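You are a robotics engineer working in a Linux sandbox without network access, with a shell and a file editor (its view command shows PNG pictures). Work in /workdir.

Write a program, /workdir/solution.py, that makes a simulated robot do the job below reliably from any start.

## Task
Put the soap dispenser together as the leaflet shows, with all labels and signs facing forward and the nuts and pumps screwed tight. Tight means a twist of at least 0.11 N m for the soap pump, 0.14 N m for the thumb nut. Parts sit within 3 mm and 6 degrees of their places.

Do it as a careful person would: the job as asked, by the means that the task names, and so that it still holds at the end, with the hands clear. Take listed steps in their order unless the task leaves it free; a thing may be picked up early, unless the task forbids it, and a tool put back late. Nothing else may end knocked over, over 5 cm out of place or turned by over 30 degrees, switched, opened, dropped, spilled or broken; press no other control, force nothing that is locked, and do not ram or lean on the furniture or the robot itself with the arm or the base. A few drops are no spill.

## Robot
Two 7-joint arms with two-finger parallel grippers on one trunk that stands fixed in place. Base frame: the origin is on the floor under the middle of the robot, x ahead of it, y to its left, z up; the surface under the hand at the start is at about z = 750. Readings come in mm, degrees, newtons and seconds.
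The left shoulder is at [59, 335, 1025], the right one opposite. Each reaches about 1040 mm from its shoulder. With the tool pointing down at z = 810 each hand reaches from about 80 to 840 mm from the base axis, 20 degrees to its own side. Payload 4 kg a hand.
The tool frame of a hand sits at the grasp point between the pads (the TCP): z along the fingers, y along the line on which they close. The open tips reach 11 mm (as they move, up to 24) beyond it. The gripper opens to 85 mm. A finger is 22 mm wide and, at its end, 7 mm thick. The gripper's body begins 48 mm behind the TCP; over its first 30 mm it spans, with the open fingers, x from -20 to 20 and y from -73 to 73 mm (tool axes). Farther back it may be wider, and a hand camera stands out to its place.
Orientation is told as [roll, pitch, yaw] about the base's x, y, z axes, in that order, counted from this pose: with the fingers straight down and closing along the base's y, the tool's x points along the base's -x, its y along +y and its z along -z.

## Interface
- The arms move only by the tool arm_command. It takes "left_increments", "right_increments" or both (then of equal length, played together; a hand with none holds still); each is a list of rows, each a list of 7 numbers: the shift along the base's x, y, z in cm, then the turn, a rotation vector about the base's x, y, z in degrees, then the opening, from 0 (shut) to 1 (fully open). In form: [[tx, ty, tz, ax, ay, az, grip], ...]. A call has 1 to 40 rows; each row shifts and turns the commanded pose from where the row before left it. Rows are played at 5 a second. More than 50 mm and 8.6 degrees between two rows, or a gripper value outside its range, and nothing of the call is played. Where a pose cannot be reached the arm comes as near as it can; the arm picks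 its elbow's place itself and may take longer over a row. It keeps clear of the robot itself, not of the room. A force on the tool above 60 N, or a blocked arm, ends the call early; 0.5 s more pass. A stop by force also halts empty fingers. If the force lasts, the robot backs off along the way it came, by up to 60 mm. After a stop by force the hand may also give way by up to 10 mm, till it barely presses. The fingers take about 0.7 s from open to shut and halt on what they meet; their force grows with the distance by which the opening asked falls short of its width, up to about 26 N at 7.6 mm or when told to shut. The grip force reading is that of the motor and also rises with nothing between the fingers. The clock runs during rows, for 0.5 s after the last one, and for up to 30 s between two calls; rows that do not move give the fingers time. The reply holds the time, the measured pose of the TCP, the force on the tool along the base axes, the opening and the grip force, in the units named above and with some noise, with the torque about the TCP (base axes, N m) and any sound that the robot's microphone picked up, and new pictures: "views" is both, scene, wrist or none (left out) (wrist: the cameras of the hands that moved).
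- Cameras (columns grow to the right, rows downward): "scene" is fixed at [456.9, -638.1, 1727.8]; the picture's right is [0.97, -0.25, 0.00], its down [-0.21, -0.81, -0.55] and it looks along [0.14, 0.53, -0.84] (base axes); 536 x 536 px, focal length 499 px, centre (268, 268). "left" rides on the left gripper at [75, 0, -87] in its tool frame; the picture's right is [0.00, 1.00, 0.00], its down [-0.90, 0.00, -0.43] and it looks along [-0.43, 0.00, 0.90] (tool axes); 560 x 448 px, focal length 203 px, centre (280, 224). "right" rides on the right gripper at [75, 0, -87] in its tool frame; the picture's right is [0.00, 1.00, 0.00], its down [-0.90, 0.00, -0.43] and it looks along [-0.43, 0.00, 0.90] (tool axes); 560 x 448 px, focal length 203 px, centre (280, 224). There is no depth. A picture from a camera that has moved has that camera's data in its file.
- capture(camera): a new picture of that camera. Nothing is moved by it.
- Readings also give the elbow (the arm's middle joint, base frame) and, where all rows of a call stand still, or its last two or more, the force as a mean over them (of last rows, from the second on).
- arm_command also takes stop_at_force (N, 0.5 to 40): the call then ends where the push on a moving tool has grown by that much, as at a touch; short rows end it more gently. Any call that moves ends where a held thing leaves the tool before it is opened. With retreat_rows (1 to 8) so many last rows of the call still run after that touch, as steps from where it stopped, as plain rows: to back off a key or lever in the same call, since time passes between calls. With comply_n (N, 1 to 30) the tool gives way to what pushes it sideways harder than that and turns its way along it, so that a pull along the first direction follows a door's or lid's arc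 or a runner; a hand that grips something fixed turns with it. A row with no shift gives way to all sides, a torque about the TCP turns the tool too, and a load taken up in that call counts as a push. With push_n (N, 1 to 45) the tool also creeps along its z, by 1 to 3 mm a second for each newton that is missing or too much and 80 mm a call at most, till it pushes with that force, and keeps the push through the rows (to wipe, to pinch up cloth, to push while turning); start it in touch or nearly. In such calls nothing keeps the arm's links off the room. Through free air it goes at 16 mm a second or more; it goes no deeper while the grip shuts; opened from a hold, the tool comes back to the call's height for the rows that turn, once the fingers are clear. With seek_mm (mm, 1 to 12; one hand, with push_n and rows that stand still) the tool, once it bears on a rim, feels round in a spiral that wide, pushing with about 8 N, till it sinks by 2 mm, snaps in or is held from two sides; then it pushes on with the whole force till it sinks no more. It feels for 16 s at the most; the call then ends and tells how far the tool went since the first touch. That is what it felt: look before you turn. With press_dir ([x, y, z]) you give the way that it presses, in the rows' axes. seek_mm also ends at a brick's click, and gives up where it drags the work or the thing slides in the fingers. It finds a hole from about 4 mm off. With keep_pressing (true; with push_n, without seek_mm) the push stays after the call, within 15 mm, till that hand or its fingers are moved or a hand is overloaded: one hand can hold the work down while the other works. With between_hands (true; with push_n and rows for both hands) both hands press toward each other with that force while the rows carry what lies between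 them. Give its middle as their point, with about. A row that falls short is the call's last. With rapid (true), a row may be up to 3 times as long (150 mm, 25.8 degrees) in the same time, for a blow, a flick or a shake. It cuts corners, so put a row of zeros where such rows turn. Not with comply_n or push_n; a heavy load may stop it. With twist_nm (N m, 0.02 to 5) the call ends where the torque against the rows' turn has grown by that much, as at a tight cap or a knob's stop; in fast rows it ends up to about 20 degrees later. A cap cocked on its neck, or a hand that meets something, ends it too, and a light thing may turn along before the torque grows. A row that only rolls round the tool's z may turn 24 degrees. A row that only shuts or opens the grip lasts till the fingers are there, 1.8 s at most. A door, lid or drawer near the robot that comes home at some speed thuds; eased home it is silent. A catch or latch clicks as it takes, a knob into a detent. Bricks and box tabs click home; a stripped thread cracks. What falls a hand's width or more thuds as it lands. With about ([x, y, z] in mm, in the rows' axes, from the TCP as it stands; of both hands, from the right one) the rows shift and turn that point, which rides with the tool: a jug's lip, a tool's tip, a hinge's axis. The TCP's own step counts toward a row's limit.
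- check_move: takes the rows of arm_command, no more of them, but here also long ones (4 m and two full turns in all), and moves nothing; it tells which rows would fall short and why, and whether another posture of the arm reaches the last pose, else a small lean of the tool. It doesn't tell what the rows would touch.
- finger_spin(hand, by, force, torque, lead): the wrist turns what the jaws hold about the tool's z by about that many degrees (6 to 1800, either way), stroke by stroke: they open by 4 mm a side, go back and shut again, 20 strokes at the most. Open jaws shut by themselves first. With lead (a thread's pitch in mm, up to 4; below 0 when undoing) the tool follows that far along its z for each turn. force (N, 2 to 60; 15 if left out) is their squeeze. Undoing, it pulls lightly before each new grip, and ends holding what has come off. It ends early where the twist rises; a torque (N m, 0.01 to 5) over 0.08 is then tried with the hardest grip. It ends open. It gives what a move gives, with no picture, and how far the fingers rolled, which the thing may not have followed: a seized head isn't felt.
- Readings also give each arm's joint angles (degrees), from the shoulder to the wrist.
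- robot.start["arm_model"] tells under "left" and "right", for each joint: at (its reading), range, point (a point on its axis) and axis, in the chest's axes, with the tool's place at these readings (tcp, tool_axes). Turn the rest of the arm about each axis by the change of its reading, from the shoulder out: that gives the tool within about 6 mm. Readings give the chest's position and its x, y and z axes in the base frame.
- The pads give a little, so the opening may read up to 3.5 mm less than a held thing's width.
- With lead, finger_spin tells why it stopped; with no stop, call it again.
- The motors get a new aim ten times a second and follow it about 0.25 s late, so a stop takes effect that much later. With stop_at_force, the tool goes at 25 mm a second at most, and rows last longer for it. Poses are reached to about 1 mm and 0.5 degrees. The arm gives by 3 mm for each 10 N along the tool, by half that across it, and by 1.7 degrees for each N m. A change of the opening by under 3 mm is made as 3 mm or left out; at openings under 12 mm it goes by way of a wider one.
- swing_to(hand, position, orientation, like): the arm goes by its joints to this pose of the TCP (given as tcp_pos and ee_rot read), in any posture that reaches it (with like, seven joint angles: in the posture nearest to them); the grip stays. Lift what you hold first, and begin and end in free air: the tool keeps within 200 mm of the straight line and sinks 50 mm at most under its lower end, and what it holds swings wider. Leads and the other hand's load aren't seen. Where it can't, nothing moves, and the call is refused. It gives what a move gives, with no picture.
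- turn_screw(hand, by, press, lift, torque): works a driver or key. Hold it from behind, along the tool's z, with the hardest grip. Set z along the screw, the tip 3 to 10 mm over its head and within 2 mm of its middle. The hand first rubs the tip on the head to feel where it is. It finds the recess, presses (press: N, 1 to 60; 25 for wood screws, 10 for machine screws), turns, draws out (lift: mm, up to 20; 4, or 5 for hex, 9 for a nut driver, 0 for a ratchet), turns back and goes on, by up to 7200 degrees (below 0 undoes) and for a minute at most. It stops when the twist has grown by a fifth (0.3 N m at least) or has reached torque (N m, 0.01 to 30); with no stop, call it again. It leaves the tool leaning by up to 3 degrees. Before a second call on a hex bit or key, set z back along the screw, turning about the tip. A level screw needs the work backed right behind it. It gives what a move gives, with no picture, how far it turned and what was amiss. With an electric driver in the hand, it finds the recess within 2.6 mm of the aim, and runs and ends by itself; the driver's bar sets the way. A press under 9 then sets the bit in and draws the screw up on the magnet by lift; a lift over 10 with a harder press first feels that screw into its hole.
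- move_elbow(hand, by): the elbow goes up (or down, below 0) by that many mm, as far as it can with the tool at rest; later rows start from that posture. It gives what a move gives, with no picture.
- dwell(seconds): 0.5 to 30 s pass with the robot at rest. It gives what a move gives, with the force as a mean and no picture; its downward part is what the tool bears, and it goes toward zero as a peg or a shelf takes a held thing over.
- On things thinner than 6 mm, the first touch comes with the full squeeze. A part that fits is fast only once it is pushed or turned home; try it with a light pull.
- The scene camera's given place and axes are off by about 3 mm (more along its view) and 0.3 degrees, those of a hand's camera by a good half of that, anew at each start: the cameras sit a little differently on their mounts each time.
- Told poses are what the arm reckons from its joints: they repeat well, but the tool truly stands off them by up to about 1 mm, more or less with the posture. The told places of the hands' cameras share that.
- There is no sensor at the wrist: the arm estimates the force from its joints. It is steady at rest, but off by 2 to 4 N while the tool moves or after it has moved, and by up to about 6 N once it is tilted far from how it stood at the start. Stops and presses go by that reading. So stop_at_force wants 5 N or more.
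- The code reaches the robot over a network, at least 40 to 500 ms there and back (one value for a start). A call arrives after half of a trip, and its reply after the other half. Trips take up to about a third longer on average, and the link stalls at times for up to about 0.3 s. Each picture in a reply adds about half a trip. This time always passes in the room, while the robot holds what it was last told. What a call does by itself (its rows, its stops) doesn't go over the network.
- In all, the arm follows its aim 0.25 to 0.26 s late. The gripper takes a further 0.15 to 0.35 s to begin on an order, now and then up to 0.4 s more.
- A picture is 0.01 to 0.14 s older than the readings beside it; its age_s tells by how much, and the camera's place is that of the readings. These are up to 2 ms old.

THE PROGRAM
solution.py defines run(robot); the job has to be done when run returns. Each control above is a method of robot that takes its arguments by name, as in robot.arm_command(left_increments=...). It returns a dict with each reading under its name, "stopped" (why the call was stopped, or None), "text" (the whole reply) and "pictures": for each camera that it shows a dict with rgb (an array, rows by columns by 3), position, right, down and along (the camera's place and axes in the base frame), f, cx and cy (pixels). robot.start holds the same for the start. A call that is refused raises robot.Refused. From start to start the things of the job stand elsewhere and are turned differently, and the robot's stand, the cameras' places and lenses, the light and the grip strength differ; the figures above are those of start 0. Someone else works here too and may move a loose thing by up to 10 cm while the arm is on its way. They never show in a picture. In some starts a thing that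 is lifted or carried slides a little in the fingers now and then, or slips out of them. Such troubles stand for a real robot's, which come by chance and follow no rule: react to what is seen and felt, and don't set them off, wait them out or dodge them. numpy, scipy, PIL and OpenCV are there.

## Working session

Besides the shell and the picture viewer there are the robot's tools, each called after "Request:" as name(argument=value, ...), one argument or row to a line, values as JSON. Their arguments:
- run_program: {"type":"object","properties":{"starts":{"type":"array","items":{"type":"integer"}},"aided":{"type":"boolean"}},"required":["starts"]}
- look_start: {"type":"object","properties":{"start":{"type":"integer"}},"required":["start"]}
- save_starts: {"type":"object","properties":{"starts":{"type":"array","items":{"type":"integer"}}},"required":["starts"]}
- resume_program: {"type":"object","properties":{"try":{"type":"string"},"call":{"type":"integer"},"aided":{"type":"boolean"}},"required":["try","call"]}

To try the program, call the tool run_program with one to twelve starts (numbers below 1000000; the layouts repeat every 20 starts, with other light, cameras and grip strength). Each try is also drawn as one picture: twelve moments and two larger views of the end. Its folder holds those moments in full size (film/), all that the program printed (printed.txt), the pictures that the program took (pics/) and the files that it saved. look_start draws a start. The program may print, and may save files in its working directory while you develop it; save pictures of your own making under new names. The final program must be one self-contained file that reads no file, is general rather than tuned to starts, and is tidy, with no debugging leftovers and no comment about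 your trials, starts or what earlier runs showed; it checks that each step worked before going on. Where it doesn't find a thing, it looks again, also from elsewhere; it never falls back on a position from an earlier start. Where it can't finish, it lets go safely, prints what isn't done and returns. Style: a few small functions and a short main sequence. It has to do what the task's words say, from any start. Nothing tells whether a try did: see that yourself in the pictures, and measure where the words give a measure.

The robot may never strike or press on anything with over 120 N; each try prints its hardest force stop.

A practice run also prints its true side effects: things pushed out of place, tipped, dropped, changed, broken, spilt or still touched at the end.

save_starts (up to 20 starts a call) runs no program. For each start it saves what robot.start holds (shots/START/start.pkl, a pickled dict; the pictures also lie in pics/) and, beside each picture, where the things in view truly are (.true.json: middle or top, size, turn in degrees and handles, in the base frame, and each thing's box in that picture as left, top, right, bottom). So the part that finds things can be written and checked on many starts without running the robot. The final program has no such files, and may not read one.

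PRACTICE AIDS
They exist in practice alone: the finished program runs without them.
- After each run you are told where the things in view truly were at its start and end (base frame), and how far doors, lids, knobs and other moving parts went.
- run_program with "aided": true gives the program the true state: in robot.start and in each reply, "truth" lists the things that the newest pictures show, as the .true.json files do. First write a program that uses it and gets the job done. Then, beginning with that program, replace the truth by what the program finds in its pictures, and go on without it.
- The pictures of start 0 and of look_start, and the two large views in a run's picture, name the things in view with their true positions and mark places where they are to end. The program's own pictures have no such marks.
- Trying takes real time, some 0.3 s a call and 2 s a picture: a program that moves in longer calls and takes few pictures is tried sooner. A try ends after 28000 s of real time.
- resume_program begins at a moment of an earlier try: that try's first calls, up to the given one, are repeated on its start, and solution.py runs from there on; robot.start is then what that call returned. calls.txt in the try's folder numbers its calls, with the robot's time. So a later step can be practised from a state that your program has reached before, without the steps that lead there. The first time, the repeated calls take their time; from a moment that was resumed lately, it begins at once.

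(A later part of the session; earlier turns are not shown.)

```bash
cd /workdir && sleep 2; cat src/g_* src/h_*
```

```text
# ---------------------------------------------------------------- the table

SURE, ENOUGH = 0.55, 0.42
Plan = namedtuple("Plan", "arm grip target")


def crowding(tool, opening, cloud):
    """What it costs to bring the hand straight down past a cloud of points; endless if it would hit one."""
    hand, cost = hand_shape(opening, True), 0
    corners = apply(tool, hand.corners)
    if corners[:, 2].min() < TABLE + 0.5:
        return np.inf
    points = apply(inv(tool), cloud[((cloud > corners.min(0) - 15) & (cloud < corners.max(0) + (15, 15, 999))).all(1)])
    for margin, price in (12, 0.5), (6, 1), (3, 2), (1.5, 3), (0, 25), (-2.5, np.inf):
        points = points[hand.hides(apply(inv(tool), tool[:3, 3] - 1e5 * UP), points, margin)]
        cost += price if len(points) else 0
    return cost


class Bench:
    """Both arms, and what is known of the things on the table."""

    def __init__(self, robot):
        self.arms = [Arm(robot, side) for side in ("left", "right")]
        self.active, self.refused = None, robot.Refused
        self.stand = stand = Thing("stand", STAND)
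        board, rack, self.rest = Thing("refill board", BOARD), Thing("pump board", RACK), Thing("plate rest", REST)
        kinds = ("shampoo", GREEN, -70), ("conditioner", ORANGE, 0), ("body wash", PURPLE, 70)
        self.plate = Plate("lock plate", None, stand, (0, 16, 118), self.rest)
        self.parts = [*(Bottle(f"{kind} refill", colour, stand, (x, 16, 12), board) for kind, colour, x in kinds),
                      self.plate,
                      Nut("left thumb nut", GOLD, stand, (-125, 16, 126), rack),
                      Nut("right thumb nut", GOLD, stand, (125, 16, 126), rack),
                      *(Pump(f"{kind} pump", BLACK, stand, (x, 16, 132), rack) for kind, _, x in kinds),
                      *(Sign(f"{kind} sign", colour, stand, (x, -35, 12), board) for kind, colour, x in kinds)]
        self.things = [self.stand, board, rack, Thing("leaflet", LEAFLET), *self.parts, self.rest]

    def others(self, *skipped):
        held = [arm.part for arm in self.arms]
        return [(thing.shape, thing.pose) for thing in self.things if thing.pose is not None and thing not in (*skipped, *held)]

    def cloud(self, *skipped):
        """Points on the tops of the things."""
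        points = np.concatenate([np.zeros((0, 3))] + [apply(pose, shape.cloud) for shape, pose in self.others(*skipped)])
        points = points[np.argsort(-points[:, 2])]
        return points[np.unique(points[:, :2] // 0.7 @ (1e4, 1), return_index=True)[1]]

    def move(self, thing, pose):
        for rider in self.parts:
            if rider.base is thing and rider.pose is not None:
                rider.pose = pose @ inv(thing.pose) @ rider.pose
        thing.pose = pose

    def use(self, arm):
        self.arms[arm.sign > 0].park()
        self.active = arm
        return arm

    def park(self):
        for arm in self.arms:
            arm.park()
        return True

    def look(self, arm):
        arm.play([STILL], views="wrist")
        view = View(arm, arm.reply["pictures"][arm.side])
        if arm.part:
            arm.check_hold(view)
        return view

    def look_from(self, arm, tool, opening=85):
        self.use(arm).rise()
        arm.opening = opening
        arm.travel(tool)
        if arm.tool[2, 3] > tool[2, 3] + 10 and arm.lower(tool):
            raise Trouble("something is in the way")
        return self.look(arm)

    def in_sight(self, thing, views):
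        """Whether enough of a thing should show for a fit."""
        count = sum(len(view.contour(thing.shape, thing.pose, self.others(thing))[0]) for view in views)
        return count > (25 if thing.loose else 100)

    def find(self, thing, views):
        """Fits a thing where it is expected or else anywhere on the table, and tells whether it was found."""
        others = self.others(thing)
        quality, pose = best(judge(thing, guess, views, others) for guess in thing.expected())
        if quality < SURE and not thing.tightened:
            rival = best(judge(thing, guess, views, others) for rest in thing.rests for guess in sweep(thing, *rest, views))
            quality, pose = rival if rival[0] > quality + 0.06 else (quality, pose)
        if quality > ENOUGH:
            self.move(thing, pose)
        return quality > ENOUGH

    def orient(self, part, views):
        """Picks the likeliest of a part's lookalike poses, and tells whether it is clearly the one."""
        others = self.others(part)
        options = [judge(part, pose, views, others) for pose in part.lookalikes(part.pose)]
        options = [(quality + 0.25 * marking(part, pose, views, others) - 0.02 * (apart(pose, part.pose)[1] > 12), pose)
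                   for quality, pose in options]
        merit, part.pose = best(options)
        facing = part.pose[:3, :3] @ part.facing
        return merit > best([option for option in options if option[1][:3, :3] @ part.facing @ facing < 0.5])[0] + 0.1

    def overview(self):
        views = []
        for arm in self.arms:
            own = [self.look_from(arm, upright((x, y * arm.sign, 1060), yaw * arm.sign))
                   for x, y, yaw in ((450, 120, 90), (540, 260, 180), (450, 330, 270))]
            table = grid(steps(330, 600, 10), steps(-200, 150, 10), [TABLE])
            arm.white = np.median(np.concatenate([view.probe(view.rgb, table, []) for view in own]), 0)
            views += own
        return views

    def calibrate(self, arm):
        views = [self.look_from(arm, arm.rolled(self.stand.pose[:3, 3] + 225 * UP, roll * arm.sign), opening)
                 for roll, opening in ((120, 85), (0, 50), (-120, 20))]
        calibrate(arm, self.stand, views, self.others(self.stand))

    def survey(self):
        """Looks over the whole table and finds everything that is not on the stand yet."""
        views = self.overview()
        if not self.find(self.stand, views):
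            raise Trouble("the stand is not to be seen")
        for arm in self.arms[::-1]:
            if arm.mount is MOUNT:
                self.calibrate(arm)
        self.find(self.stand, views)
        for thing in self.things[1:-1]:
            if thing.base is not self.stand and not self.find(thing, views):
                thing.pose = None
        for part in self.parts:
            if part.base is not self.stand and part.pose is not None:
                self.orient(part, views)
                self.seat(part)
        if self.rest.pose is None and self.plate.pose is not None:
            self.rest.pose = lifted(self.plate.pose, TABLE - self.plate.pose[2, 3])
        return True

    def seat(self, part):
        """Notes what a part stands on."""
        points = apply(part.pose, part.shape.cloud)
        touched = (base for base in (self.stand, part.store)
                   if base.pose is not None and base.shape.distance(apply(inv(base.pose), points)).min() < 2.5)
        part.base = self.stand if part.in_place() else next(touched, None)

    def vantages(self, part):
        """Poses from which to see a part from all round: first from safely above, then from as low as there is room."""
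        middle, cloud = apply(part.pose, part.middle), self.cloud()
        arm = min(self.arms, key=lambda arm: arm.posture(upright(middle, 0))[2] - 80 * (arm is self.active))
        for rolls, heights in ((110, -110, 0), [975]), ((-50, 50, 145, -145, 0), steps(middle[2] + 70, 975, 30)):
            for roll in rolls:
                side = arm.rolled(middle, roll * arm.sign) @ frame((60, 0, 0))
                tools = (arm.eased(lifted(side, height - middle[2])) for height in heights)
                if (tool := next((tool for tool in tools if crowding(tool, 85, cloud) == 0), None)) is not None:
                    yield arm, tool

    def inspect(self, part):
        """Looks at a part from around it until it is clear how it lies. Tells whether it was there."""
        views = []
        for arm, tool in self.vantages(part):
            views.append(self.look_from(arm, tool))
            if len(views) > 1:
                if not all(self.find(thing, views) for thing in (part.base, part) if thing):
                    return False
                if self.orient(part, views):
                    break
        self.seat(part)
        return len(views) > 1

    def search(self, part):
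        """Looks for a part from close by, all over the table."""
        for arm, y, x in product(self.arms[::-1], (430, 260, 90), (620, 380)):
            views = [self.look_from(arm, arm.rolled((x, y * arm.sign, 990), roll)) for roll in (90, -90)]
            if self.find(part, views) and self.inspect(part):
                return True

    def locate(self, part):
        """Makes sure of where a part is, and searches for it if it has gone."""
        if part.pose is None or not (self.inspect(part) or part.tightened):
            part.pose, part.base = None, None
            self.survey()
            if not (part.pose is not None and self.inspect(part) or self.search(part)):
                raise Trouble("it is nowhere to be seen")

    def easiest(self, part, pose, targets):
        """What it costs at the least to bring a part from a pose to one of some targets, and the plan for that."""
        cloud = self.cloud(part)

        def room(grip, at):
            return crowding(at @ grip.pose, grip.opening, np.r_[cloud, apply(at, part.shape.cloud)])

        options, least, easiest = [], np.inf, None
        for arm, grip in product(self.arms, part.grips if targets else []):
            if (cost := grip.cost + arm.strain(pose @ grip.pose)) < np.inf and (cost := cost + room(grip, pose)) < np.inf:
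                options += [(cost + to.cost + arm.strain(to.pose @ grip.pose), Plan(arm, grip, to)) for to in targets]
        for cost, plan in sorted(options, key=lambda option: option[0]):
            if cost < least and (cost := cost + room(plan.grip, plan.target.pose)) < least:
                least, easiest = cost, plan
        return least, easiest

    def plan(self, part):
        """How to bring a part to its place, or else to a free spot from which that is easier."""
        cost, plan = self.easiest(part, part.pose, part.targets())
        if cost > 25 and part.store.pose is not None:
            nearby, spots = self.cloud(part, part.store), []
            for spot in part.spots():
                back = inv(spot.pose)
                taken = part.shape.hides(apply(back, spot.pose[:3, 3] - 1e5 * UP), apply(back, nearby), 12).any()
                if not taken and max(apart(spot.pose, part.pose)) > 15:
                    spots.append(spot._replace(cost=self.easiest(part, spot.pose, part.targets())[0]) if part.holders else spot)
            detour, other = self.easiest(part, part.pose, spots)
            plan = other if detour + 10 < cost else plan
        if not plan:
            raise Trouble("there is no room to take it")
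        return plan


# ---------------------------------------------------------------- the job

def home_in(bench, arm, thing, place, height):
    """Brings the hand to a height above a place on a thing, watching that thing on the way. Returns the tool's goal."""
    hold, sidestep = (lambda: arm.hold, arm.part.sidestep) if arm.part else (frame, 0)
    for _ in range(4 if arm.part else 1):
        views = []
        for side, raised in (sidestep, arm.aloft), (-sidestep, partial(lifted, height=height)):
            before = thing.pose
            views.append(bench.look_from(arm, raised(before @ place @ inv(hold()) @ frame((0, side, 0))), arm.opening))
            if bench.in_sight(thing, views) and not bench.find(thing, views):
                raise Trouble(f"the {thing.name} is not where it was")
            if max(apart(before, thing.pose, place[:3, 3])) > 8:
                break
        else:
            return thing.pose @ place @ inv(hold())
    raise Trouble(f"the {thing.name} has been moved")


def approach(bench, arm, part, grip, guide):
    """Brings the open hand closely over a part, steering by the part itself or by its base. Returns the tool's goal."""
    bench.use(arm).set_fingers(grip.opening)
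    tool, top = part.pose @ grip.pose, apply(part.pose, part.shape.corners)[:, 2].max()
    return home_in(bench, arm, guide, inv(guide.pose) @ tool, top + 15 - arm.lowest(tool)[2])


def grasp(arm, goal, grip):
    if arm.lower(goal) and arm.tool[2, 3] > goal[2, 3] + 2.5:
        raise Trouble("the fingers met something")
    arm.set_fingers(0)
    if abs(arm.gap - grip.width) > 3.5:
        arm.set_fingers(grip.opening)
        raise Trouble("the fingers did not close on it")


def pick(bench, arm, part, grip):
    grasp(arm, approach(bench, arm, part, grip, part), grip)
    arm.hold = inv(arm.tool) @ part.pose
    arm.hold[1, 3] -= apply(arm.hold, part.middle)[1]
    arm.part, arm.width, part.origin, part.base = part, arm.gap, part.pose, None
    arm.follow([lifted(arm.aim, part.depth + 6)], 8)


def let_go(arm, opening):
    arm.part = None
    arm.set_fingers(opening)
    arm.follow([lifted(arm.aim, 25)], 8)


def insert(arm, goal, feels):
    """Lowers the held part to its goal, feeling for the way in where it catches. Tells whether it got there."""
    enough = goal[2, 3] + min(2 + arm.part.depth / 4, 4.5)
    arm.lower(lifted(goal, -7), 2.5)
    while (height := arm.tool[2, 3]) > enough and (feels := feels - 1) >= 0:
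        arm.feel()
        if arm.tool[2, 3] > height - 1.5:
            break
        arm.lower(lifted(arm.tool, goal[2, 3] - 7 - arm.tool[2, 3]), 2.5)
    return arm.tool[2, 3] <= enough


def put(bench, arm, part, grip, target):
    for feels in range(3):
        if insert(arm, home_in(bench, arm, target.base, target.place, part.depth + 12), feels):
            part.base, part.stop = target.base, None
            return let_go(arm, grip.opening)
    raise Trouble("it does not go in")


def recover(arm):
    """Sets a held part down where it was taken, or else just lets go, and clears off."""
    if arm.part:
        goal = arm.part.origin @ inv(arm.hold)
        arm.travel(goal)
        arm.lower(lifted(goal, -10))
    if arm.opening == 0:
        let_go(arm, min(arm.gap + 12, 85))
    arm.rise()


def roll(arm, angle, lead=0):
    """Turns the tool clockwise about its own axis, following a thread."""
    count, axis = int(abs(angle) / 22) + 1, arm.aim[:3, 2]
    if arm.play([np.r_[axis * lead / 360, axis] * angle / count] * count + [STILL]):
        raise Trouble("the turn was stopped")


def clinch(arm, top, force):
    """Turns a nut on with the shut finger tips pressed on its top, which twists harder than a grip can."""
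    arm.set_fingers(0)
    roll(arm, arm.posture(arm.tool)[0] - 70)
    arm.follow([upright(top + (finger_tip(0) + 3) * UP, attitude(arm.aim)[5])], 8)
    if arm.play([STILL] * 5, push_n=force) or arm.play([np.r_[0, 0, 0, -10 * UP]] * 14 + [STILL], push_n=force):
        raise Trouble("the last turn was stopped")
    arm.rise()


def screw(bench, part):
    """Turns a part down its thread stroke by stroke, and on until the fingers slip on it."""
    angle, yaw = max(part.angle_left(), 0), part.offset()[1][2]
    _, arm, grip = best((-abs(arm.posture(part.pose @ grip.pose)[0]) / 300 - arm.strain(arm.rolled(part.pose[:3, 3], 0)), arm, grip)
                        for arm, grip in product(bench.arms, part.grips) if not grip.cost)
    position = approach(bench, arm, part, grip, bench.stand)[:3, 3]
    position[2] = apply(bench.stand.pose @ part.place, grip.pose[:3, 3])[2] + 1
    part.stop, angle = yaw - angle, angle + part.excess
    part.pose = bench.stand.pose @ part.place @ spin(part.stop)
    while angle > 0:
        grasp(arm, upright(position, attitude(arm.aim)[5]), grip)
        stroke = min(angle, max(arm.posture(arm.tool)[0] + part.sweep / 2, 10))
        roll(arm, stroke, part.lead)
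        arm.set_fingers(grip.opening)
        if (angle := angle - stroke) > 0:
            arm.follow([lifted(arm.aim, part.overhang)])
            roll(arm, -part.sweep)
    let_go(arm, grip.opening)
    if part.press:
        clinch(arm, apply(part.pose, part.shape.corners[:, 2].max() * UP), part.press)
    part.tightened = True


def advance(bench, part):
    """Looks how far a part has got and does the next thing for it. Tells whether it was finished already."""
    bench.locate(part)
    if not (part.tightened or part.in_place()):
        arm, grip, target = bench.plan(part)
        pick(bench, arm, part, grip)
        put(bench, arm, part, grip, target)
    elif part.thread and not (part.tightened and abs(part.angle_left()) < part.doubt):
        screw(bench, part)
    else:
        return True


def persist(bench, name, step):
    """Repeats a step until it reports success or has gone wrong three times, and clears off in between."""
    troubles = 0
    for _ in range(8):
        try:
            for arm in bench.arms:
                recover(arm)
            if step():
                return True
        except (Trouble, bench.refused) as trouble:
            print(f"{name}: {trouble}")
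            if (troubles := troubles + 1) == 3:
                break
    return False


def assemble(bench):
    """Works through the leaflet's steps; within a step a stubborn part waits for the others. Returns what is left."""
    waiting = list(bench.parts)
    for kind in Bottle, Plate, Nut, Pump, Sign:
        for part in 4 * bench.parts:
            if isinstance(part, kind) and part in waiting and persist(bench, part.name, partial(advance, bench, part)):
                waiting.remove(part)
        if any(isinstance(part, kind) for part in waiting):
            break
    return waiting


def run(robot):
    bench = Bench(robot)
    waiting = assemble(bench) if persist(bench, "survey", bench.survey) else bench.parts
    persist(bench, "parking", bench.park)
    print("Not done: " + ", ".join(part.name for part in waiting) if waiting else "The dispenser is complete.")
```

```bash
cd /workdir && sleep 2; cat build.sh dev/debug.py dev/sum.sh dev/seg.sh dev/rp.py dev/plans.py dev/mkresume.py dev/ed.py
```

```text
#!/bin/bash
cd /workdir; cat src/[a-h]_*.py > solution.py
for f in "$@"; do cat dev/$f.py >> solution.py; done
python3 -m py_compile solution.py && rm -rf __pycache__; wc -l solution.py


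# ================================================================ DEV WRAPPER
import time as _time, pickle as _pickle, traceback as _tb
np.set_printoptions(precision=1, suppress=True, linewidth=200)
_L = open('debug.txt', 'w'); _S = dict(t=0, n=0, truth={}, bench=None, looks=[], calls=[])
def _log(*a): print(f"[{_S['n']} {_S['t']:.0f}s]", *a, file=_L, flush=True)
def _p(T):
    if T is None: return 'None'
    return '%.1f,%.1f,%.1f y%.1f t%.1f' % (*T[:3, 3], np.degrees(np.arctan2(T[1, 0], T[0, 0])), np.degrees(np.arccos(np.clip(T[2, 2], -1, 1))))
def _tool(a): return '%s %.1f,%.1f,%.1f lean %.0f,%.0f yaw %.0f' % (a.side[0], *attitude(a.tool)) + ' roll %.0f/%.0f' % (a.roll, a.posture(a.tool)[0])
_MID = {STAND: (0, 0, 67.5), BOTTLE: (0, 0, 67.5), PLATE: (0, 0, 4), NUT: (0, 0, 7), PUMP: (0, -7.5, -26), SIGN: (0, 0, 14), BOARD: (0, 0, 8), RACK: (0, 0, 59), LEAFLET: (0, 0, 133), REST: (0, 0, 10)}
def _err(thing, pose=None):
    pose = thing.pose if pose is None else pose
    if pose is None: return ''
    key = 'soap pump' if thing.shape is PUMP else 'thumb nut' if thing.shape is NUT else thing.name
    c = apply(pose, _MID[thing.shape]); T = [t for t in _S['truth'] if key in t['name']]
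    if not T: return ''
    t = min(T, key=lambda t: norm(c - t['centre']))
    return 'ERR %s y%.0f T%d' % (c - t['centre'], wrap(np.degrees(np.arctan2(pose[1, 0], pose[0, 0])) - t['yaw']), t['tilt'])
class _Robot:
    def __init__(s, r): s.r = r; s.start = r.start; s.Refused = r.Refused
    def __getattr__(s, name):
        def call(**kw):
            try: r = getattr(s.r, name)(**kw)
            except s.r.Refused as e: _log('REFUSED', name, e); raise
            _S['n'] += 1; _S['t'] = r.get('time', _S['t'])
            if r.get('pictures'): _S['truth'] = r.get('truth', [])
            side = kw.get('hand') or ('left' if 'left_increments' in kw else 'right')
            extra = [l[:170] for l in r['text'].split('\n') if l and not l.startswith(('left_', 'right_', 'chest', 'time', 'stopped', 'strokes')) and 'allow a turn' not in l and 'picture' not in l]
            if r.get('stopped') or extra: _log('   >', name, side[0], (r.get('stopped') or '')[:100], *extra, r.get(side + '_tcp_pos'), 'F', r.get(side + '_ft_force'), r.get(side + '_ft_torque'), 'gap', r.get(side + '_finger_gap'))
            _S['calls'].append((_S['n'], name, side, {k: v for k, v in r.items() if k.startswith(side) or k in ('time', 'stopped')}))
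            return r
        return call
def _wrap(owner, name, before=None, after=None):
    get = owner.get if isinstance(owner, dict) else lambda n: getattr(owner, n)
    f = get(name)
    def g(*a, **k):
        if before: before(*a, **k)
        t0 = _time.process_time(); r = f(*a, **k); _S['cpu'] = _time.process_time() - t0
        if after: after(r, *a, **k)
        return r
    owner.__setitem__(name, g) if isinstance(owner, dict) else setattr(owner, name, g)
_G = globals(); _Q = []
_wrap(_G, 'judge', after=lambda r, *a: _Q.append(r[0]))
_M = []
_wrap(_G, 'marking', after=lambda r, *a: _M.append(r))
_wrap(Bench, '__init__', after=lambda r, b, *a: _S.update(bench=b))
_wrap(Bench, 'find', lambda *a: _Q.clear(), lambda r, b, t, v: _log('  find', t.name, len(v), 'v', r, 'q %.2f/%.2f n%d' % (_Q[0] if _Q else 0, max(_Q, default=0), len(_Q)), _p(t.pose), _err(t), '%.1fs' % _S['cpu']))
_wrap(Bench, 'orient', lambda *a: (_Q.clear(), _M.clear()), lambda r, b, t, v: len(_Q) > 1 and _log('  orient', t.name, r, ' '.join('%.0f/%.0f' % (100 * q, 10 * m) for q, m in zip(_Q, _M)), _p(t.pose), _err(t)))
def _after_look(v, b, a):
    _S['looks'].append(dict(n=_S['n'], side=a.side, tool=a.tool, gap=a.gap, mount=a.mount, white=a.white, held=a.part and a.part.name, hold=a.hold, before=_S['hold'], poses={t.name: t.pose for t in b.things}, truth=_S['truth']))
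    if a.part:
        d = between(_S['hold'], a.hold); _log(' look', _tool(a), *(('HOLD change', *d) if norm(d[0]) > .01 else ()), 'held', _err(a.part))
    else: _log(' look', _tool(a))
_wrap(Bench, 'look', lambda b, a: _S.update(hold=a.hold), _after_look)
_wrap(Bench, 'plan', after=lambda r, b, p: _log('PLAN', p.name, r[0].side, 'grip', attitude(r[1].pose), 'to', r[2].base.name, _p(r[2].place), 'rolls %.0f %.0f' % (r[0].posture(p.pose @ r[1].pose)[0], r[0].posture(r[2].pose @ r[1].pose)[0]), '%.1fs' % _S['cpu']))
_wrap(Part, 'in_place', after=lambda r, p: _log('IN_PLACE', p.name, r, *p.offset(), 'left %.0f' % p.angle_left() if p.thread and r else ''))
_wrap(Bench, 'survey', lambda b: _log('SURVEY'))
_wrap(Arm, 'unwind', lambda a: _log(' unwind', _tool(a), a.reply[a.side + '_joint angles']), lambda r, a: _log('     ->', _tool(a), a.reply[a.side + '_joint angles']))
_wrap(_G, 'pick', after=lambda r, b, a, p, g: _log(' picked', p.name, _tool(a), 'gap', a.gap))
_wrap(_G, 'let_go', lambda a, o: _log(' let go', _tool(a), a.part and _p(inv(_S['bench'].stand.pose) @ a.part.pose)))
_wrap(_G, 'screw', lambda b, p: _log('SCREW', p.name), lambda r, b, p: _log(' screwed', _tool(b.active)))
_wrap(_G, 'clinch', lambda a, t, f: _log(' clinch', t))
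_wrap(_G, 'persist', lambda b, n, *a: (_log('=====', n), _S.setdefault('marks', {}).update({_S['n']: _state(b, n)})), lambda r, b, n, *a: _log('===== done', n, r))
_wrap(_G, 'insert', lambda a, g, n: _log(' insert goal %.1f,%.1f,%.1f' % tuple(g[:3, 3]), 'aim err', *between(a.aim, a.tool)), lambda r, a, g, n: _log(' inserted', r, *between(g, a.tool)))
def _state(b, name):
    return dict(name=name, arms=[{k: getattr(a, k) for k in ('mount', 'white', 'opening')} for a in b.arms],
                things=[dict({k: v for k, v in vars(t).items() if k in ('pose', 'origin', 'stop', 'tightened')}, base=t.base and t.base.name) for t in b.things])
def _trouble(self, *a):
    Exception.__init__(self, *a); _log('TROUBLE', *a, '@', '<'.join(f.name for f in _tb.extract_stack()[::-1][1:9] if f.name not in ('g', '<listcomp>', '<genexpr>')))
Trouble.__init__ = _trouble
_run = run
def run(robot):
    try: _run(_Robot(robot))
    except BaseException:
        _log(_tb.format_exc()); print(_tb.format_exc()[-500:])
    finally:
        _log('END cpu %.0f' % _time.process_time()); _pickle.dump(dict(looks=_S['looks'], calls=_S['calls'], marks=_S.get('marks')), open('looks.pkl', 'wb'))
#!/bin/bash
# compact view of a run's log
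for d in "$@"; do echo "## $d"; grep -hE "TROUBLE|REFUSED|SURVEY|Error|HOLD|OFFSET|inserted False|done .* False|END|    > |${X:-zzzz}" /workdir/runs/$d/debug.txt | grep -v "changed by as much\|fingers rolled" | cut -c1-${W:-200}; done
#!/bin/bash
# seg.sh run from to
awk -F'[][ ]' -v a=$2 -v b=$3 '$2>=a && $2<=b' /workdir/runs/$1/debug.txt | sed 's/stopped in row \([0-9]*\) ([a-z]* hand): the force on the tool changed by as much as was asked; the commanded/touch row \1/; s/stopped in row \([0-9]*\) ([a-z]* hand): the torque grew by the amount asked; the commanded pose is now the mea[a-z]*/twist row \1/; s/arm_command //' | grep -v "unwind\|     ->" | cut -c1-${4:-190}
"""replay helpers: R=Run('018_start0'); R.view(n); R.bench(n)"""
import sys,pickle,types,glob,json
sys.path.insert(0,'/workdir/dev')
from off import *
ns={}; source('abcdefgh',ns); globals().update({k:v for k,v in ns.items() if not k.startswith('__')})
_start=pickle.load(open('/workdir/data/20.pkl','rb'))[0][1]
class Run:
    def __init__(s,name):
        s.dir=f'/workdir/runs/{name}'; d=pickle.load(open(s.dir+'/looks.pkl','rb')); s.looks={l['n']:l for l in d['looks']}; s.calls=d['calls']
        F=sorted((f[:-4] for f in glob.glob(s.dir+'/pics/*.png')),key=lambda f:int(f.split('/')[-1].split('_')[0])); s.files=dict(zip(list(s.looks)[::-1],F[::-1]))
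        s.b=Bench(types.SimpleNamespace(start=_start,Refused=KeyError)); s.t={t.name:t for t in s.b.things}
    def view(s,n,load=True,mount=None):
        l=s.looks[n]; f=s.files[n]; p=json.load(open(f+'.json')); p['rgb']=np.array(Image.open(f+'.png').convert('RGB'))
        last=[k for k in s.looks.values() if k['side']==l['side']][-1]
        a=types.SimpleNamespace(side=l['side'],tool=l['tool'],gap=l['gap'],mount=last['mount'] if mount is None else mount,white=last['white']); v=View(a,p); v.l=l
        if load and l['held']: v.load=[(s.t[l['held']].shape,l['poses'][l['held']])]
        return v
    def bench(s,n):
        l=s.looks[n]
        for k,p in l['poses'].items(): s.t[k].pose=p
        for a in s.b.arms: a.part=s.t[l['held']] if l['held'] and a.side==l['side'] else None
        return s.b
    def draw(s,n,names=(),size=(700,560),focus=None,g=.8,pad=25,after=False):
        v=s.view(n,False); b=s.bench(n); P=[]
        if after:
            m=min([k for k in s.looks if k>n],default=n); b=s.bench(m)
        for k in names:
            t=s.t[k]; P.append(v.contour(t.shape,t.pose,b.others(t))[0])
        P=np.concatenate(P) if P else np.zeros((0,3))
        if focus is None:
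            F=apply(v.camera,np.array([[-280,-224,v.focal],[280,224,v.focal]])); pad=0
        else: F=apply(s.t[focus].pose,s.t[focus].shape.cloud)
        return crop(v,F,size,pad,g,False,P if len(P) else None,str(n))
def P(T): return '%.1f,%.1f,%.1f y%.1f t%.1f' % (*T[:3, 3], np.degrees(np.arctan2(T[1, 0], T[0, 0])), np.degrees(np.arccos(np.clip(T[2, 2], -1, 1))))
"""offline: survey on stored views, then plan chains"""
import sys,time; sys.path.insert(0,'/workdir/dev')
from rp import *
import rp
def bench(n,fresh=False):
    b=Bench(types.SimpleNamespace(start=rp._start,Refused=KeyError)); f=f'/workdir/tmp/survey{n}.pkl'
    try:
        assert not fresh
        S=pickle.load(open(f,'rb'))
        for t in b.things: t.pose=S[t.name]
    except (FileNotFoundError,AssertionError):
        s=Start(n,ns); V=s.v('survey'); b.overview=lambda:V
        for a in b.arms: a.mount=frame()
        b.survey(); pickle.dump({t.name:t.pose for t in b.things},open(f,'wb'))
        _MID = {STAND: (0, 0, 67.5), BOTTLE: (0, 0, 67.5), PLATE: (0, 0, 4), NUT: (0, 0, 7), PUMP: (0, -7.5, -26), SIGN: (0, 0, 14), BOARD: (0, 0, 8), RACK: (0, 0, 59), LEAFLET: (0, 0, 133), REST: (0, 0, 10)}
        for t in b.things[:-1]:
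            key = 'soap pump' if t.shape is PUMP else 'thumb nut' if t.shape is NUT else t.name
            if t.pose is None: print(n,t.name,'MISSING'); continue
            c=apply(t.pose,_MID[t.shape]); T=s.t(key)
            if not T: continue
            u=min(T,key=lambda u:norm(c-u['centre'])); tilt=np.degrees(np.arccos(np.clip(t.pose[2,2],-1,1)))
            if norm(c-u['centre'])>2.5 or abs(tilt-u['tilt'])>2.5: print(n,t.name,'err',c-u['centre'],'tilt %.0f/%d'%(tilt,u['tilt']))
    for p in b.parts:
        if p.pose is not None: b.seat(p)
    return b
def chain(b,n,show=6):
    for p in b.parts:
        if p.pose is None: continue
        for k in range(4):
            if p.in_place(): break
            try: t0=time.time(); arm,g,t=b.plan(p)
            except Trouble as e: print(n,p.name,e,P(p.pose)); break
            cl=b.cloud(p); r0,r1=(crowding(q@g.pose,g.opening,np.r_[cl,apply(q,p.shape.cloud)]) for q in (p.pose,t.pose))
            s0,s1=arm.strain(p.pose@g.pose),arm.strain(t.pose@g.pose)
            if g.cost+t.cost+r0+r1+s0+s1>show+7*(p.shape is SIGN): print(n,p.name,arm.side,'grip %.1f room %.1f %.1f strain %.1f %.1f'%(g.cost,r0,r1,s0,s1),'->',t.base.name,'lean',attitude(p.pose@g.pose)[3:5],attitude(t.pose@g.pose)[3:5],P(t.place),"%.1fs"%(time.time()-t0))
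            p.pose,p.base=(levelled(t.pose,p.middle) if t.cost else t.pose),t.base
        p.pose=b.stand.pose@p.place
if __name__=='__main__':
    for n in map(int,sys.argv[2:]): chain(bench(n,sys.argv[1]=='fresh'),n); sys.stdout.flush()
"""mkresume.py run 'part name' : appends the state at the start of that part to solution.py and prints the call"""
import sys,pickle,base64
m=pickle.load(open(f'/workdir/runs/{sys.argv[1]}/looks.pkl','rb'))['marks']
n,st=[(n,s) for n,s in m.items() if s['name']==sys.argv[2]][0]
open('/workdir/solution.py','a').write(f'''
import base64
_st = _pickle.loads(base64.b64decode({base64.b64encode(pickle.dumps(st))!r})); _S['n'] = {n}
_survey = Bench.survey
def _restore(b):
    Bench.survey = _survey; T = {{t.name: t for t in b.things}}
    for a, s in zip(b.arms, _st['arms']): vars(a).update(s)
    for t, s in zip(b.things, _st['things']): vars(t).update(s); t.base = T.get(s['base'])
    _S['skip'] = [p.name for p in b.parts][:[p.name for p in b.parts].index(_st['name'])]
    return True
Bench.survey = _restore
_persist = persist
def persist(b, name, *a): return name in _S.get('skip', ()) or _persist(b, name, *a)
''')
print('call',n)
import glob
def sub(key,*pairs):
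    p=glob.glob(f'/workdir/src/{key}_*.py')[0] if len(key)==1 else key; s=open(p).read()
    for a,b in zip(pairs[::2],pairs[1::2]):
        assert s.count(a)==1,(s.count(a),a)
        s=s.replace(a,b)
    open(p,'w').write(s)
def cut(key,a,b,new):
    p=glob.glob(f'/workdir/src/{key}_*.py')[0] if len(key)==1 else key; s=open(p).read()
    assert s.count(a)==1,(s.count(a),a)
    i=s.index(a); j=s.index(b,i+1) if b else len(s)
    open(p,'w').write(s[:i]+new+s[j:])
```

```bash
cd /workdir && ./build.sh debug
```

```text
1277 solution.py
```

Request:
run_program(
  starts=[0,2,4,5,11,16],
  aided=true,
)

```text
start 0: the program ran to its end; ended at 2010 s after 871 calls; force stops 0; side effects: none; picture: runs/034_start0/film.png
truly, at the start (base frame, mm): dispenser stand middle [540.0, -50.0, 817.0], turned -131.0 degrees; shampoo refill middle [605.0, 151.0, 825.0], turned -177.0 degrees; shampoo sign middle [530.0, 220.0, 772.0], turned -90.0 degrees; conditioner refill middle [645.0, 298.0, 825.0], turned -95.0 degrees; conditioner sign middle [530.0, 148.0, 772.0], turned -90.0 degrees; body wash refill middle [665.0, 220.0, 825.0], turned -87.0 degrees; body wash sign middle [530.0, 292.0, 772.0], turned -90.0 degrees; lock plate middle [720.0, -95.0, 774.0], turned -90.0 degrees; soap pump middle [640.0, -319.0, 842.0], turned -90.0 degrees; soap pump middle [640.0, -389.0, 842.0], turned -90.0 degrees; soap pump middle [639.0, -459.0, 842.0], turned -90.0 degrees; thumb nut middle [700.0, -515.0, 761.0], turned 26.0 degrees; thumb nut middle [575.0, -324.0, 765.0], turned 157.0 degrees; refill board middle [605.0, 220.0, 758.0], turned -90.0 degrees; pump board middle [608.0, -389.0, 809.0], turned -90.0 degrees
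truly, at the end (base frame, mm): dispenser stand middle [541.0, -50.0, 817.0], turned -131.0 degrees; shampoo refill middle [598.0, -7.0, 829.0], turned -131.0 degrees; shampoo sign middle [530.0, 220.0, 772.0], turned -90.0 degrees; conditioner refill middle [552.0, -60.0, 829.0], turned -131.0 degrees; conditioner sign middle [530.0, 148.0, 772.0], turned -90.0 degrees; body wash refill middle [506.0, -112.0, 829.0], turned -132.0 degrees; body wash sign middle [530.0, 292.0, 772.0], turned -90.0 degrees; lock plate middle [553.0, -59.0, 872.0], turned -131.0 degrees; soap pump middle [640.0, -319.0, 842.0], turned -90.0 degrees; soap pump middle [640.0, -389.0, 842.0], turned -90.0 degrees; soap pump middle [639.0, -459.0, 842.0], turned -90.0 degrees; thumb nut middle [470.0, -154.0, 883.0], turned 159.0 degrees; thumb nut middle [634.0, 35.0, 883.0], turned 142.0 degrees; pump board middle [608.0, -389.0, 809.0], turned -90.0 degrees
left thumb nut: the arm fell short
left thumb nut: the arm fell short
left thumb nut: the arm fell short
right thumb nut: the right thumb nut has been moved
left thumb nut: the arm fell short
left thumb nut: the arm fell short
left thumb nut: the arm fell short
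left thumb nut: the arm fell short
left thumb nut: the arm fell short
left thumb nut: the arm fell short
left thumb nut: the arm fell short
left thumb nut: the arm fell short
left thumb nut: the arm fell short
Not done: left thumb nut, shampoo pump, conditioner pump, body wash pump, shampoo sign, conditioner sign, body wash sign

start 2: the program ran to its end; ended at 2783 s after 1061 calls; force stops 0; side effects: none; picture: runs/034_start2/film.png
truly, at the start (base frame, mm): dispenser stand middle [407.0, -11.0, 817.0], turned -103.0 degrees; shampoo refill middle [484.0, 214.0, 825.0], turned 97.0 degrees; shampoo sign middle [380.0, 320.0, 772.0], turned -90.0 degrees; conditioner refill middle [495.0, 398.0, 825.0], turned -95.0 degrees; conditioner sign middle [380.0, 248.0, 772.0], turned -90.0 degrees; body wash refill middle [632.0, 275.0, 774.0], turned -18.0 degrees; body wash sign middle [380.0, 392.0, 772.0], turned -90.0 degrees; lock plate middle [549.0, -4.0, 774.0], turned -96.0 degrees; soap pump middle [509.0, -251.0, 842.0], turned -92.0 degrees; soap pump middle [506.0, -321.0, 842.0], turned -92.0 degrees; soap pump middle [504.0, -391.0, 842.0], turned -92.0 degrees; thumb nut middle [305.0, -388.0, 757.0], turned -42.0 degrees; thumb nut middle [565.0, -267.0, 765.0], turned -155.0 degrees; refill board middle [455.0, 320.0, 758.0], turned -90.0 degrees; pump board middle [474.0, -320.0, 809.0], turned -92.0 degrees; plate rest middle [549.0, -4.0, 760.0], turned -96.0 degrees
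truly, at the end (base frame, mm): dispenser stand middle [407.0, -9.0, 817.0], turned -103.0 degrees; shampoo refill middle [437.0, 56.0, 829.0], turned -104.0 degrees; shampoo sign middle [387.0, 68.0, 776.0], turned -103.0 degrees; conditioner refill middle [421.0, -13.0, 829.0], turned -104.0 degrees; conditioner sign middle [372.0, -1.0, 776.0], turned -103.0 degrees; body wash refill middle [405.0, -81.0, 829.0], turned -104.0 degrees; body wash sign middle [356.0, -69.0, 776.0], turned -103.0 degrees; lock plate middle [421.0, -12.0, 872.0], turned -103.0 degrees; soap pump middle [429.0, 58.0, 855.0], turned -104.0 degrees; soap pump middle [413.0, -10.0, 855.0], turned -106.0 degrees; soap pump middle [398.0, -79.0, 855.0], turned -104.0 degrees; thumb nut middle [393.0, -134.0, 883.0], turned -49.0 degrees; pump board middle [474.0, -320.0, 809.0], turned -92.0 degrees; refill board middle [455.0, 320.0, 758.0], turned -90.0 degrees
body wash sign: the body wash sign has been moved
body wash sign: the body wash sign has been moved
body wash sign: the body wash sign has been moved
body wash sign: the body wash sign has been moved
The dispenser is complete.

start 4: the program ran to its end; ended at 2635 s after 952 calls; force stops 0; side effects: none; picture: runs/034_start4/film.png
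truly, at the start (base frame, mm): dispenser stand middle [430.0, 54.0, 817.0], turned -112.0 degrees; shampoo refill middle [560.0, 166.0, 779.0], turned -177.0 degrees; shampoo sign middle [430.0, 370.0, 772.0], turned -90.0 degrees; conditioner refill middle [545.0, 448.0, 825.0], turned -95.0 degrees; conditioner sign middle [430.0, 298.0, 772.0], turned -90.0 degrees; body wash refill middle [565.0, 370.0, 825.0], turned -87.0 degrees; body wash sign middle [430.0, 442.0, 772.0], turned -90.0 degrees; lock plate middle [634.0, 59.0, 774.0], turned -90.0 degrees; soap pump middle [459.0, -161.0, 842.0], turned -90.0 degrees; soap pump middle [458.0, -231.0, 842.0], turned -90.0 degrees; soap pump middle [457.0, -301.0, 842.0], turned -90.0 degrees; thumb nut middle [456.0, -370.0, 757.0], turned 76.0 degrees; thumb nut middle [408.0, -369.0, 757.0], turned 0.0 degrees; refill board middle [505.0, 370.0, 758.0], turned -90.0 degrees; pump board middle [426.0, -231.0, 809.0], turned -90.0 degrees; plate rest middle [634.0, 59.0, 760.0], turned -90.0 degrees
truly, at the end (base frame, mm): dispenser stand middle [430.0, 56.0, 817.0], turned -113.0 degrees; shampoo refill middle [471.0, 114.0, 829.0], turned -114.0 degrees; shampoo sign middle [424.0, 134.0, 776.0], turned -113.0 degrees; conditioner refill middle [444.0, 50.0, 829.0], turned -114.0 degrees; conditioner sign middle [398.0, 70.0, 776.0], turned -113.0 degrees; body wash refill middle [417.0, -15.0, 829.0], turned -114.0 degrees; body wash sign middle [370.0, 5.0, 776.0], turned -113.0 degrees; lock plate middle [445.0, 49.0, 872.0], turned -113.0 degrees; soap pump middle [437.0, 53.0, 855.0], turned -115.0 degrees; soap pump middle [464.0, 117.0, 855.0], turned -114.0 degrees; soap pump middle [410.0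, -12.0, 855.0], turned -114.0 degrees; thumb nut middle [396.0, -66.0, 883.0], turned -97.0 degrees; refill board middle [504.0, 370.0, 758.0], turned -90.0 degrees; pump board middle [426.0, -231.0, 809.0], turned -90.0 degrees
shampoo sign: the shampoo sign has been moved
shampoo sign: the shampoo sign has been moved
The dispenser is complete.

start 5: the program ran to its end; ended at 2459 s after 956 calls; force stops 0; side effects: none; picture: runs/034_start5/film.png
truly, at the start (base frame, mm): dispenser stand middle [449.0, -37.0, 817.0], turned -81.0 degrees; shampoo refill middle [474.0, 162.0, 825.0], turned 81.0 degrees; shampoo sign middle [430.0, 270.0, 772.0], turned -90.0 degrees; conditioner refill middle [545.0, 348.0, 825.0], turned -95.0 degrees; conditioner sign middle [430.0, 198.0, 772.0], turned -90.0 degrees; body wash refill middle [565.0, 270.0, 825.0], turned -87.0 degrees; body wash sign middle [430.0, 342.0, 772.0], turned -90.0 degrees; lock plate middle [616.0, -18.0, 774.0], turned -80.0 degrees; soap pump middle [526.0, -306.0, 842.0], turned -82.0 degrees; soap pump middle [536.0, -375.0, 842.0], turned -82.0 degrees; soap pump middle [546.0, -445.0, 842.0], turned -82.0 degrees; thumb nut middle [440.0, -473.0, 765.0], turned 37.0 degrees; thumb nut middle [500.0, -238.0, 757.0], turned -119.0 degrees; refill board middle [505.0, 270.0, 758.0], turned -90.0 degrees; pump board middle [504.0, -380.0, 809.0], turned -82.0 degrees; plate rest middle [616.0, -18.0, 760.0], turned -80.0 degrees
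truly, at the end (base frame, mm): dispenser stand middle [450.0, -37.0, 817.0], turned -81.0 degrees; shampoo refill middle [454.0, 35.0, 829.0], turned -83.0 degrees; shampoo sign middle [404.0, 28.0, 776.0], turned -81.0 degrees; conditioner refill middle [465.0, -34.0, 829.0], turned -82.0 degrees; conditioner sign middle [414.0, -43.0, 776.0], turned -81.0 degrees; body wash refill middle [475.0, -103.0, 829.0], turned -83.0 degrees; body wash sign middle [425.0, -111.0, 776.0], turned -81.0 degrees; lock plate middle [465.0, -35.0, 872.0], turned -82.0 degrees; soap pump middle [446.0, 34.0, 855.0], turned -84.0 degrees; soap pump middle [457.0, -34.0, 855.0], turned -89.0 degrees; soap pump middle [467.0, -104.0, 855.0], turned -83.0 degrees; thumb nut middle [446.0, 89.0, 883.0], turned 83.0 degrees; thumb nut middle [484.0, -158.0, 883.0], turned -161.0 degrees; pump board middle [504.0, -380.0, 809.0], turned -82.0 degrees; refill board middle [505.0, 270.0, 758.0], turned -90.0 degrees
The dispenser is complete.

start 11: the program ran to its end; ended at 6144 s after 2129 calls; force stops 0; side effects: none; picture: runs/034_start11/film.png
truly, at the start (base frame, mm): dispenser stand middle [330.0, -76.0, 817.0], turned -138.0 degrees; shampoo refill middle [392.0, 215.0, 825.0], turned 68.0 degrees; shampoo sign middle [330.0, 220.0, 772.0], turned -90.0 degrees; conditioner refill middle [445.0, 298.0, 825.0], turned -95.0 degrees; conditioner sign middle [330.0, 148.0, 772.0], turned -90.0 degrees; body wash refill middle [465.0, 220.0, 825.0], turned -87.0 degrees; body wash sign middle [330.0, 292.0, 772.0], turned -90.0 degrees; lock plate middle [520.0, -95.0, 774.0], turned -90.0 degrees; soap pump middle [477.0, -322.0, 842.0],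 turned -103.0 degrees; soap pump middle [462.0, -390.0, 842.0], turned -103.0 degrees; soap pump middle [447.0, -459.0, 842.0], turned -103.0 degrees; thumb nut middle [276.0, -298.0, 757.0], turned -115.0 degrees; thumb nut middle [423.0, -316.0, 765.0], turned -93.0 degrees; pump board middle [431.0, -383.0, 809.0], turned -103.0 degrees; refill board middle [405.0, 220.0, 758.0], turned -90.0 degrees; plate rest middle [520.0, -95.0, 760.0], turned -90.0 degrees
truly, at the end (base frame, mm): dispenser stand middle [330.0, -77.0, 817.0], turned -138.0 degrees; shampoo refill middle [392.0, -41.0, 829.0], turned -139.0 degrees; shampoo sign middle [358.0, -3.0, 776.0], turned -138.0 degrees; conditioner refill middle [340.0, -88.0, 829.0], turned -139.0 degrees; conditioner sign middle [306.0, -50.0, 776.0], turned -138.0 degrees; body wash refill middle [288.0, -135.0, 829.0], turned -139.0 degrees; body wash sign middle [254.0, -96.0, 776.0], turned -138.0 degrees; lock plate middle [339.0, -88.0, 872.0], turned -138.0 degrees; soap pump middle [283.0, -128.0, 855.0], turned -140.0 degrees; soap pump middle [336.0, -81.0, 855.0], turned -146.0 degrees; soap pump middle [387.0, -35.0, 855.0], turned -140.0 degrees; thumb nut middle [247.0, -171.0, 883.0], turned -81.0 degrees; thumb nut middle [433.0, -4.0, 883.0], turned 75.0 degrees; pump board middle [431.0, -383.0, 809.0], turned -103.0 degrees
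lock plate: it does not go in
lock plate: it slipped out of the fingers
shampoo sign: the shampoo sign has been moved
shampoo sign: the shampoo sign has been moved
shampoo sign: the shampoo sign has been moved
conditioner sign: it is nowhere to be seen
conditioner sign: it is nowhere to be seen
conditioner sign: it is nowhere to be seen
conditioner sign: it is nowhere to be seen
conditioner sign: it is nowhere to be seen
conditioner sign: it is nowhere to be seen
conditioner sign: it is nowhere to be seen
conditioner sign: it is nowhere to be seen
conditioner sign: it is nowhere to be seen
conditioner sign: it is nowhere to be seen
conditioner sign: it is nowhere to be seen
conditioner sign: it is nowhere to be seen
Not done: conditioner sign

start 16: the program ran to its end; ended at 2246 s after 924 calls; force stops 0; side effects: none; picture: runs/034_start16/film.png
truly, at the start (base frame, mm): dispenser stand middle [529.0, -120.0, 817.0], turned -78.0 degrees; shampoo refill middle [646.0, 125.0, 825.0], turned 18.0 degrees; shampoo sign middle [480.0, 220.0, 772.0], turned -90.0 degrees; conditioner refill middle [595.0, 298.0, 825.0], turned -95.0 degrees; conditioner sign middle [480.0, 148.0, 772.0], turned -90.0 degrees; body wash refill middle [615.0, 220.0, 825.0], turned -87.0 degrees; body wash sign middle [480.0, 292.0, 772.0], turned -90.0 degrees; lock plate middle [664.0, -110.0, 774.0], turned -93.0 degrees; soap pump middle [600.0, -361.0, 842.0], turned -99.0 degrees; soap pump middle [590.0, -430.0, 842.0], turned -99.0 degrees; soap pump middle [579.0, -499.0, 842.0], turned -99.0 degrees; thumb nut middle [636.0, -488.0, 765.0], turned -92.0 degrees; thumb nut middle [489.0, -419.0, 765.0], turned -175.0 degrees; refill board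 middle [555.0, 220.0, 758.0], turned -90.0 degrees; pump board middle [558.0, -425.0, 809.0], turned -99.0 degrees
truly, at the end (base frame, mm): dispenser stand middle [528.0, -119.0, 817.0], turned -78.0 degrees; shampoo refill middle [528.0, -48.0, 829.0], turned -79.0 degrees; shampoo sign middle [477.0, -58.0, 776.0], turned -78.0 degrees; conditioner refill middle [543.0, -116.0, 829.0], turned -79.0 degrees; conditioner sign middle [493.0, -128.0, 776.0], turned -78.0 degrees; body wash refill middle [558.0, -185.0, 829.0], turned -79.0 degrees; body wash sign middle [508.0, -196.0, 776.0], turned -78.0 degrees; lock plate middle [542.0, -117.0, 872.0], turned -78.0 degrees; soap pump middle [520.0, -50.0, 855.0], turned -78.0 degrees; soap pump middle [550.0, -186.0, 855.0], turned -79.0 degrees; soap pump middle [535.0, -118.0, 855.0], turned -79.0 degrees; thumb nut middle [516.0, 6.0, 883.0], turned 41.0 degrees; thumb nut middle [569.0, -238.0, 883.0], turned 137.0 degrees; pump board middle [558.0, -425.0, 809.0], turned -99.0 degrees
left thumb nut: the arm fell short
left thumb nut: the arm fell short
The dispenser is complete.
```

```bash
cd /workdir && W=230 dev/sum.sh 034_start0 | head -60
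```

```text
## 034_start0
[0 0s] SURVEY
[301 752s] TROUBLE the arm fell short @ follow<rise<clinch<screw<advance<persist
[337 830s] TROUBLE the arm fell short @ follow<rise<clinch<screw<advance<persist
[373 908s] TROUBLE the arm fell short @ follow<rise<clinch<screw<advance<persist
[373 908s] ===== done left thumb nut False
[393 963s] TROUBLE the right thumb nut has been moved @ home_in<approach<pick<advance<persist<assemble
[573 1366s] TROUBLE the arm fell short @ follow<rise<clinch<screw<advance<persist
[609 1445s] TROUBLE the arm fell short @ follow<rise<clinch<screw<advance<persist
[645 1524s] TROUBLE the arm fell short @ follow<rise<clinch<screw<advance<persist
[645 1524s] ===== done left thumb nut False
[681 1600s] TROUBLE the arm fell short @ follow<rise<clinch<screw<advance<persist
[717 1680s] TROUBLE the arm fell short @ follow<rise<clinch<screw<advance<persist
[753 1758s] TROUBLE the arm fell short @ follow<rise<clinch<screw<advance<persist
[753 1758s] ===== done left thumb nut False
[789 1835s] TROUBLE the arm fell short @ follow<rise<clinch<screw<advance<persist
[825 1915s] TROUBLE the arm fell short @ follow<rise<clinch<screw<advance<persist
[867 2003s] TROUBLE the arm fell short @ follow<rise<clinch<screw<advance<persist
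[867 2003s] ===== done left thumb nut False
[871 2010s] END cpu 116
```

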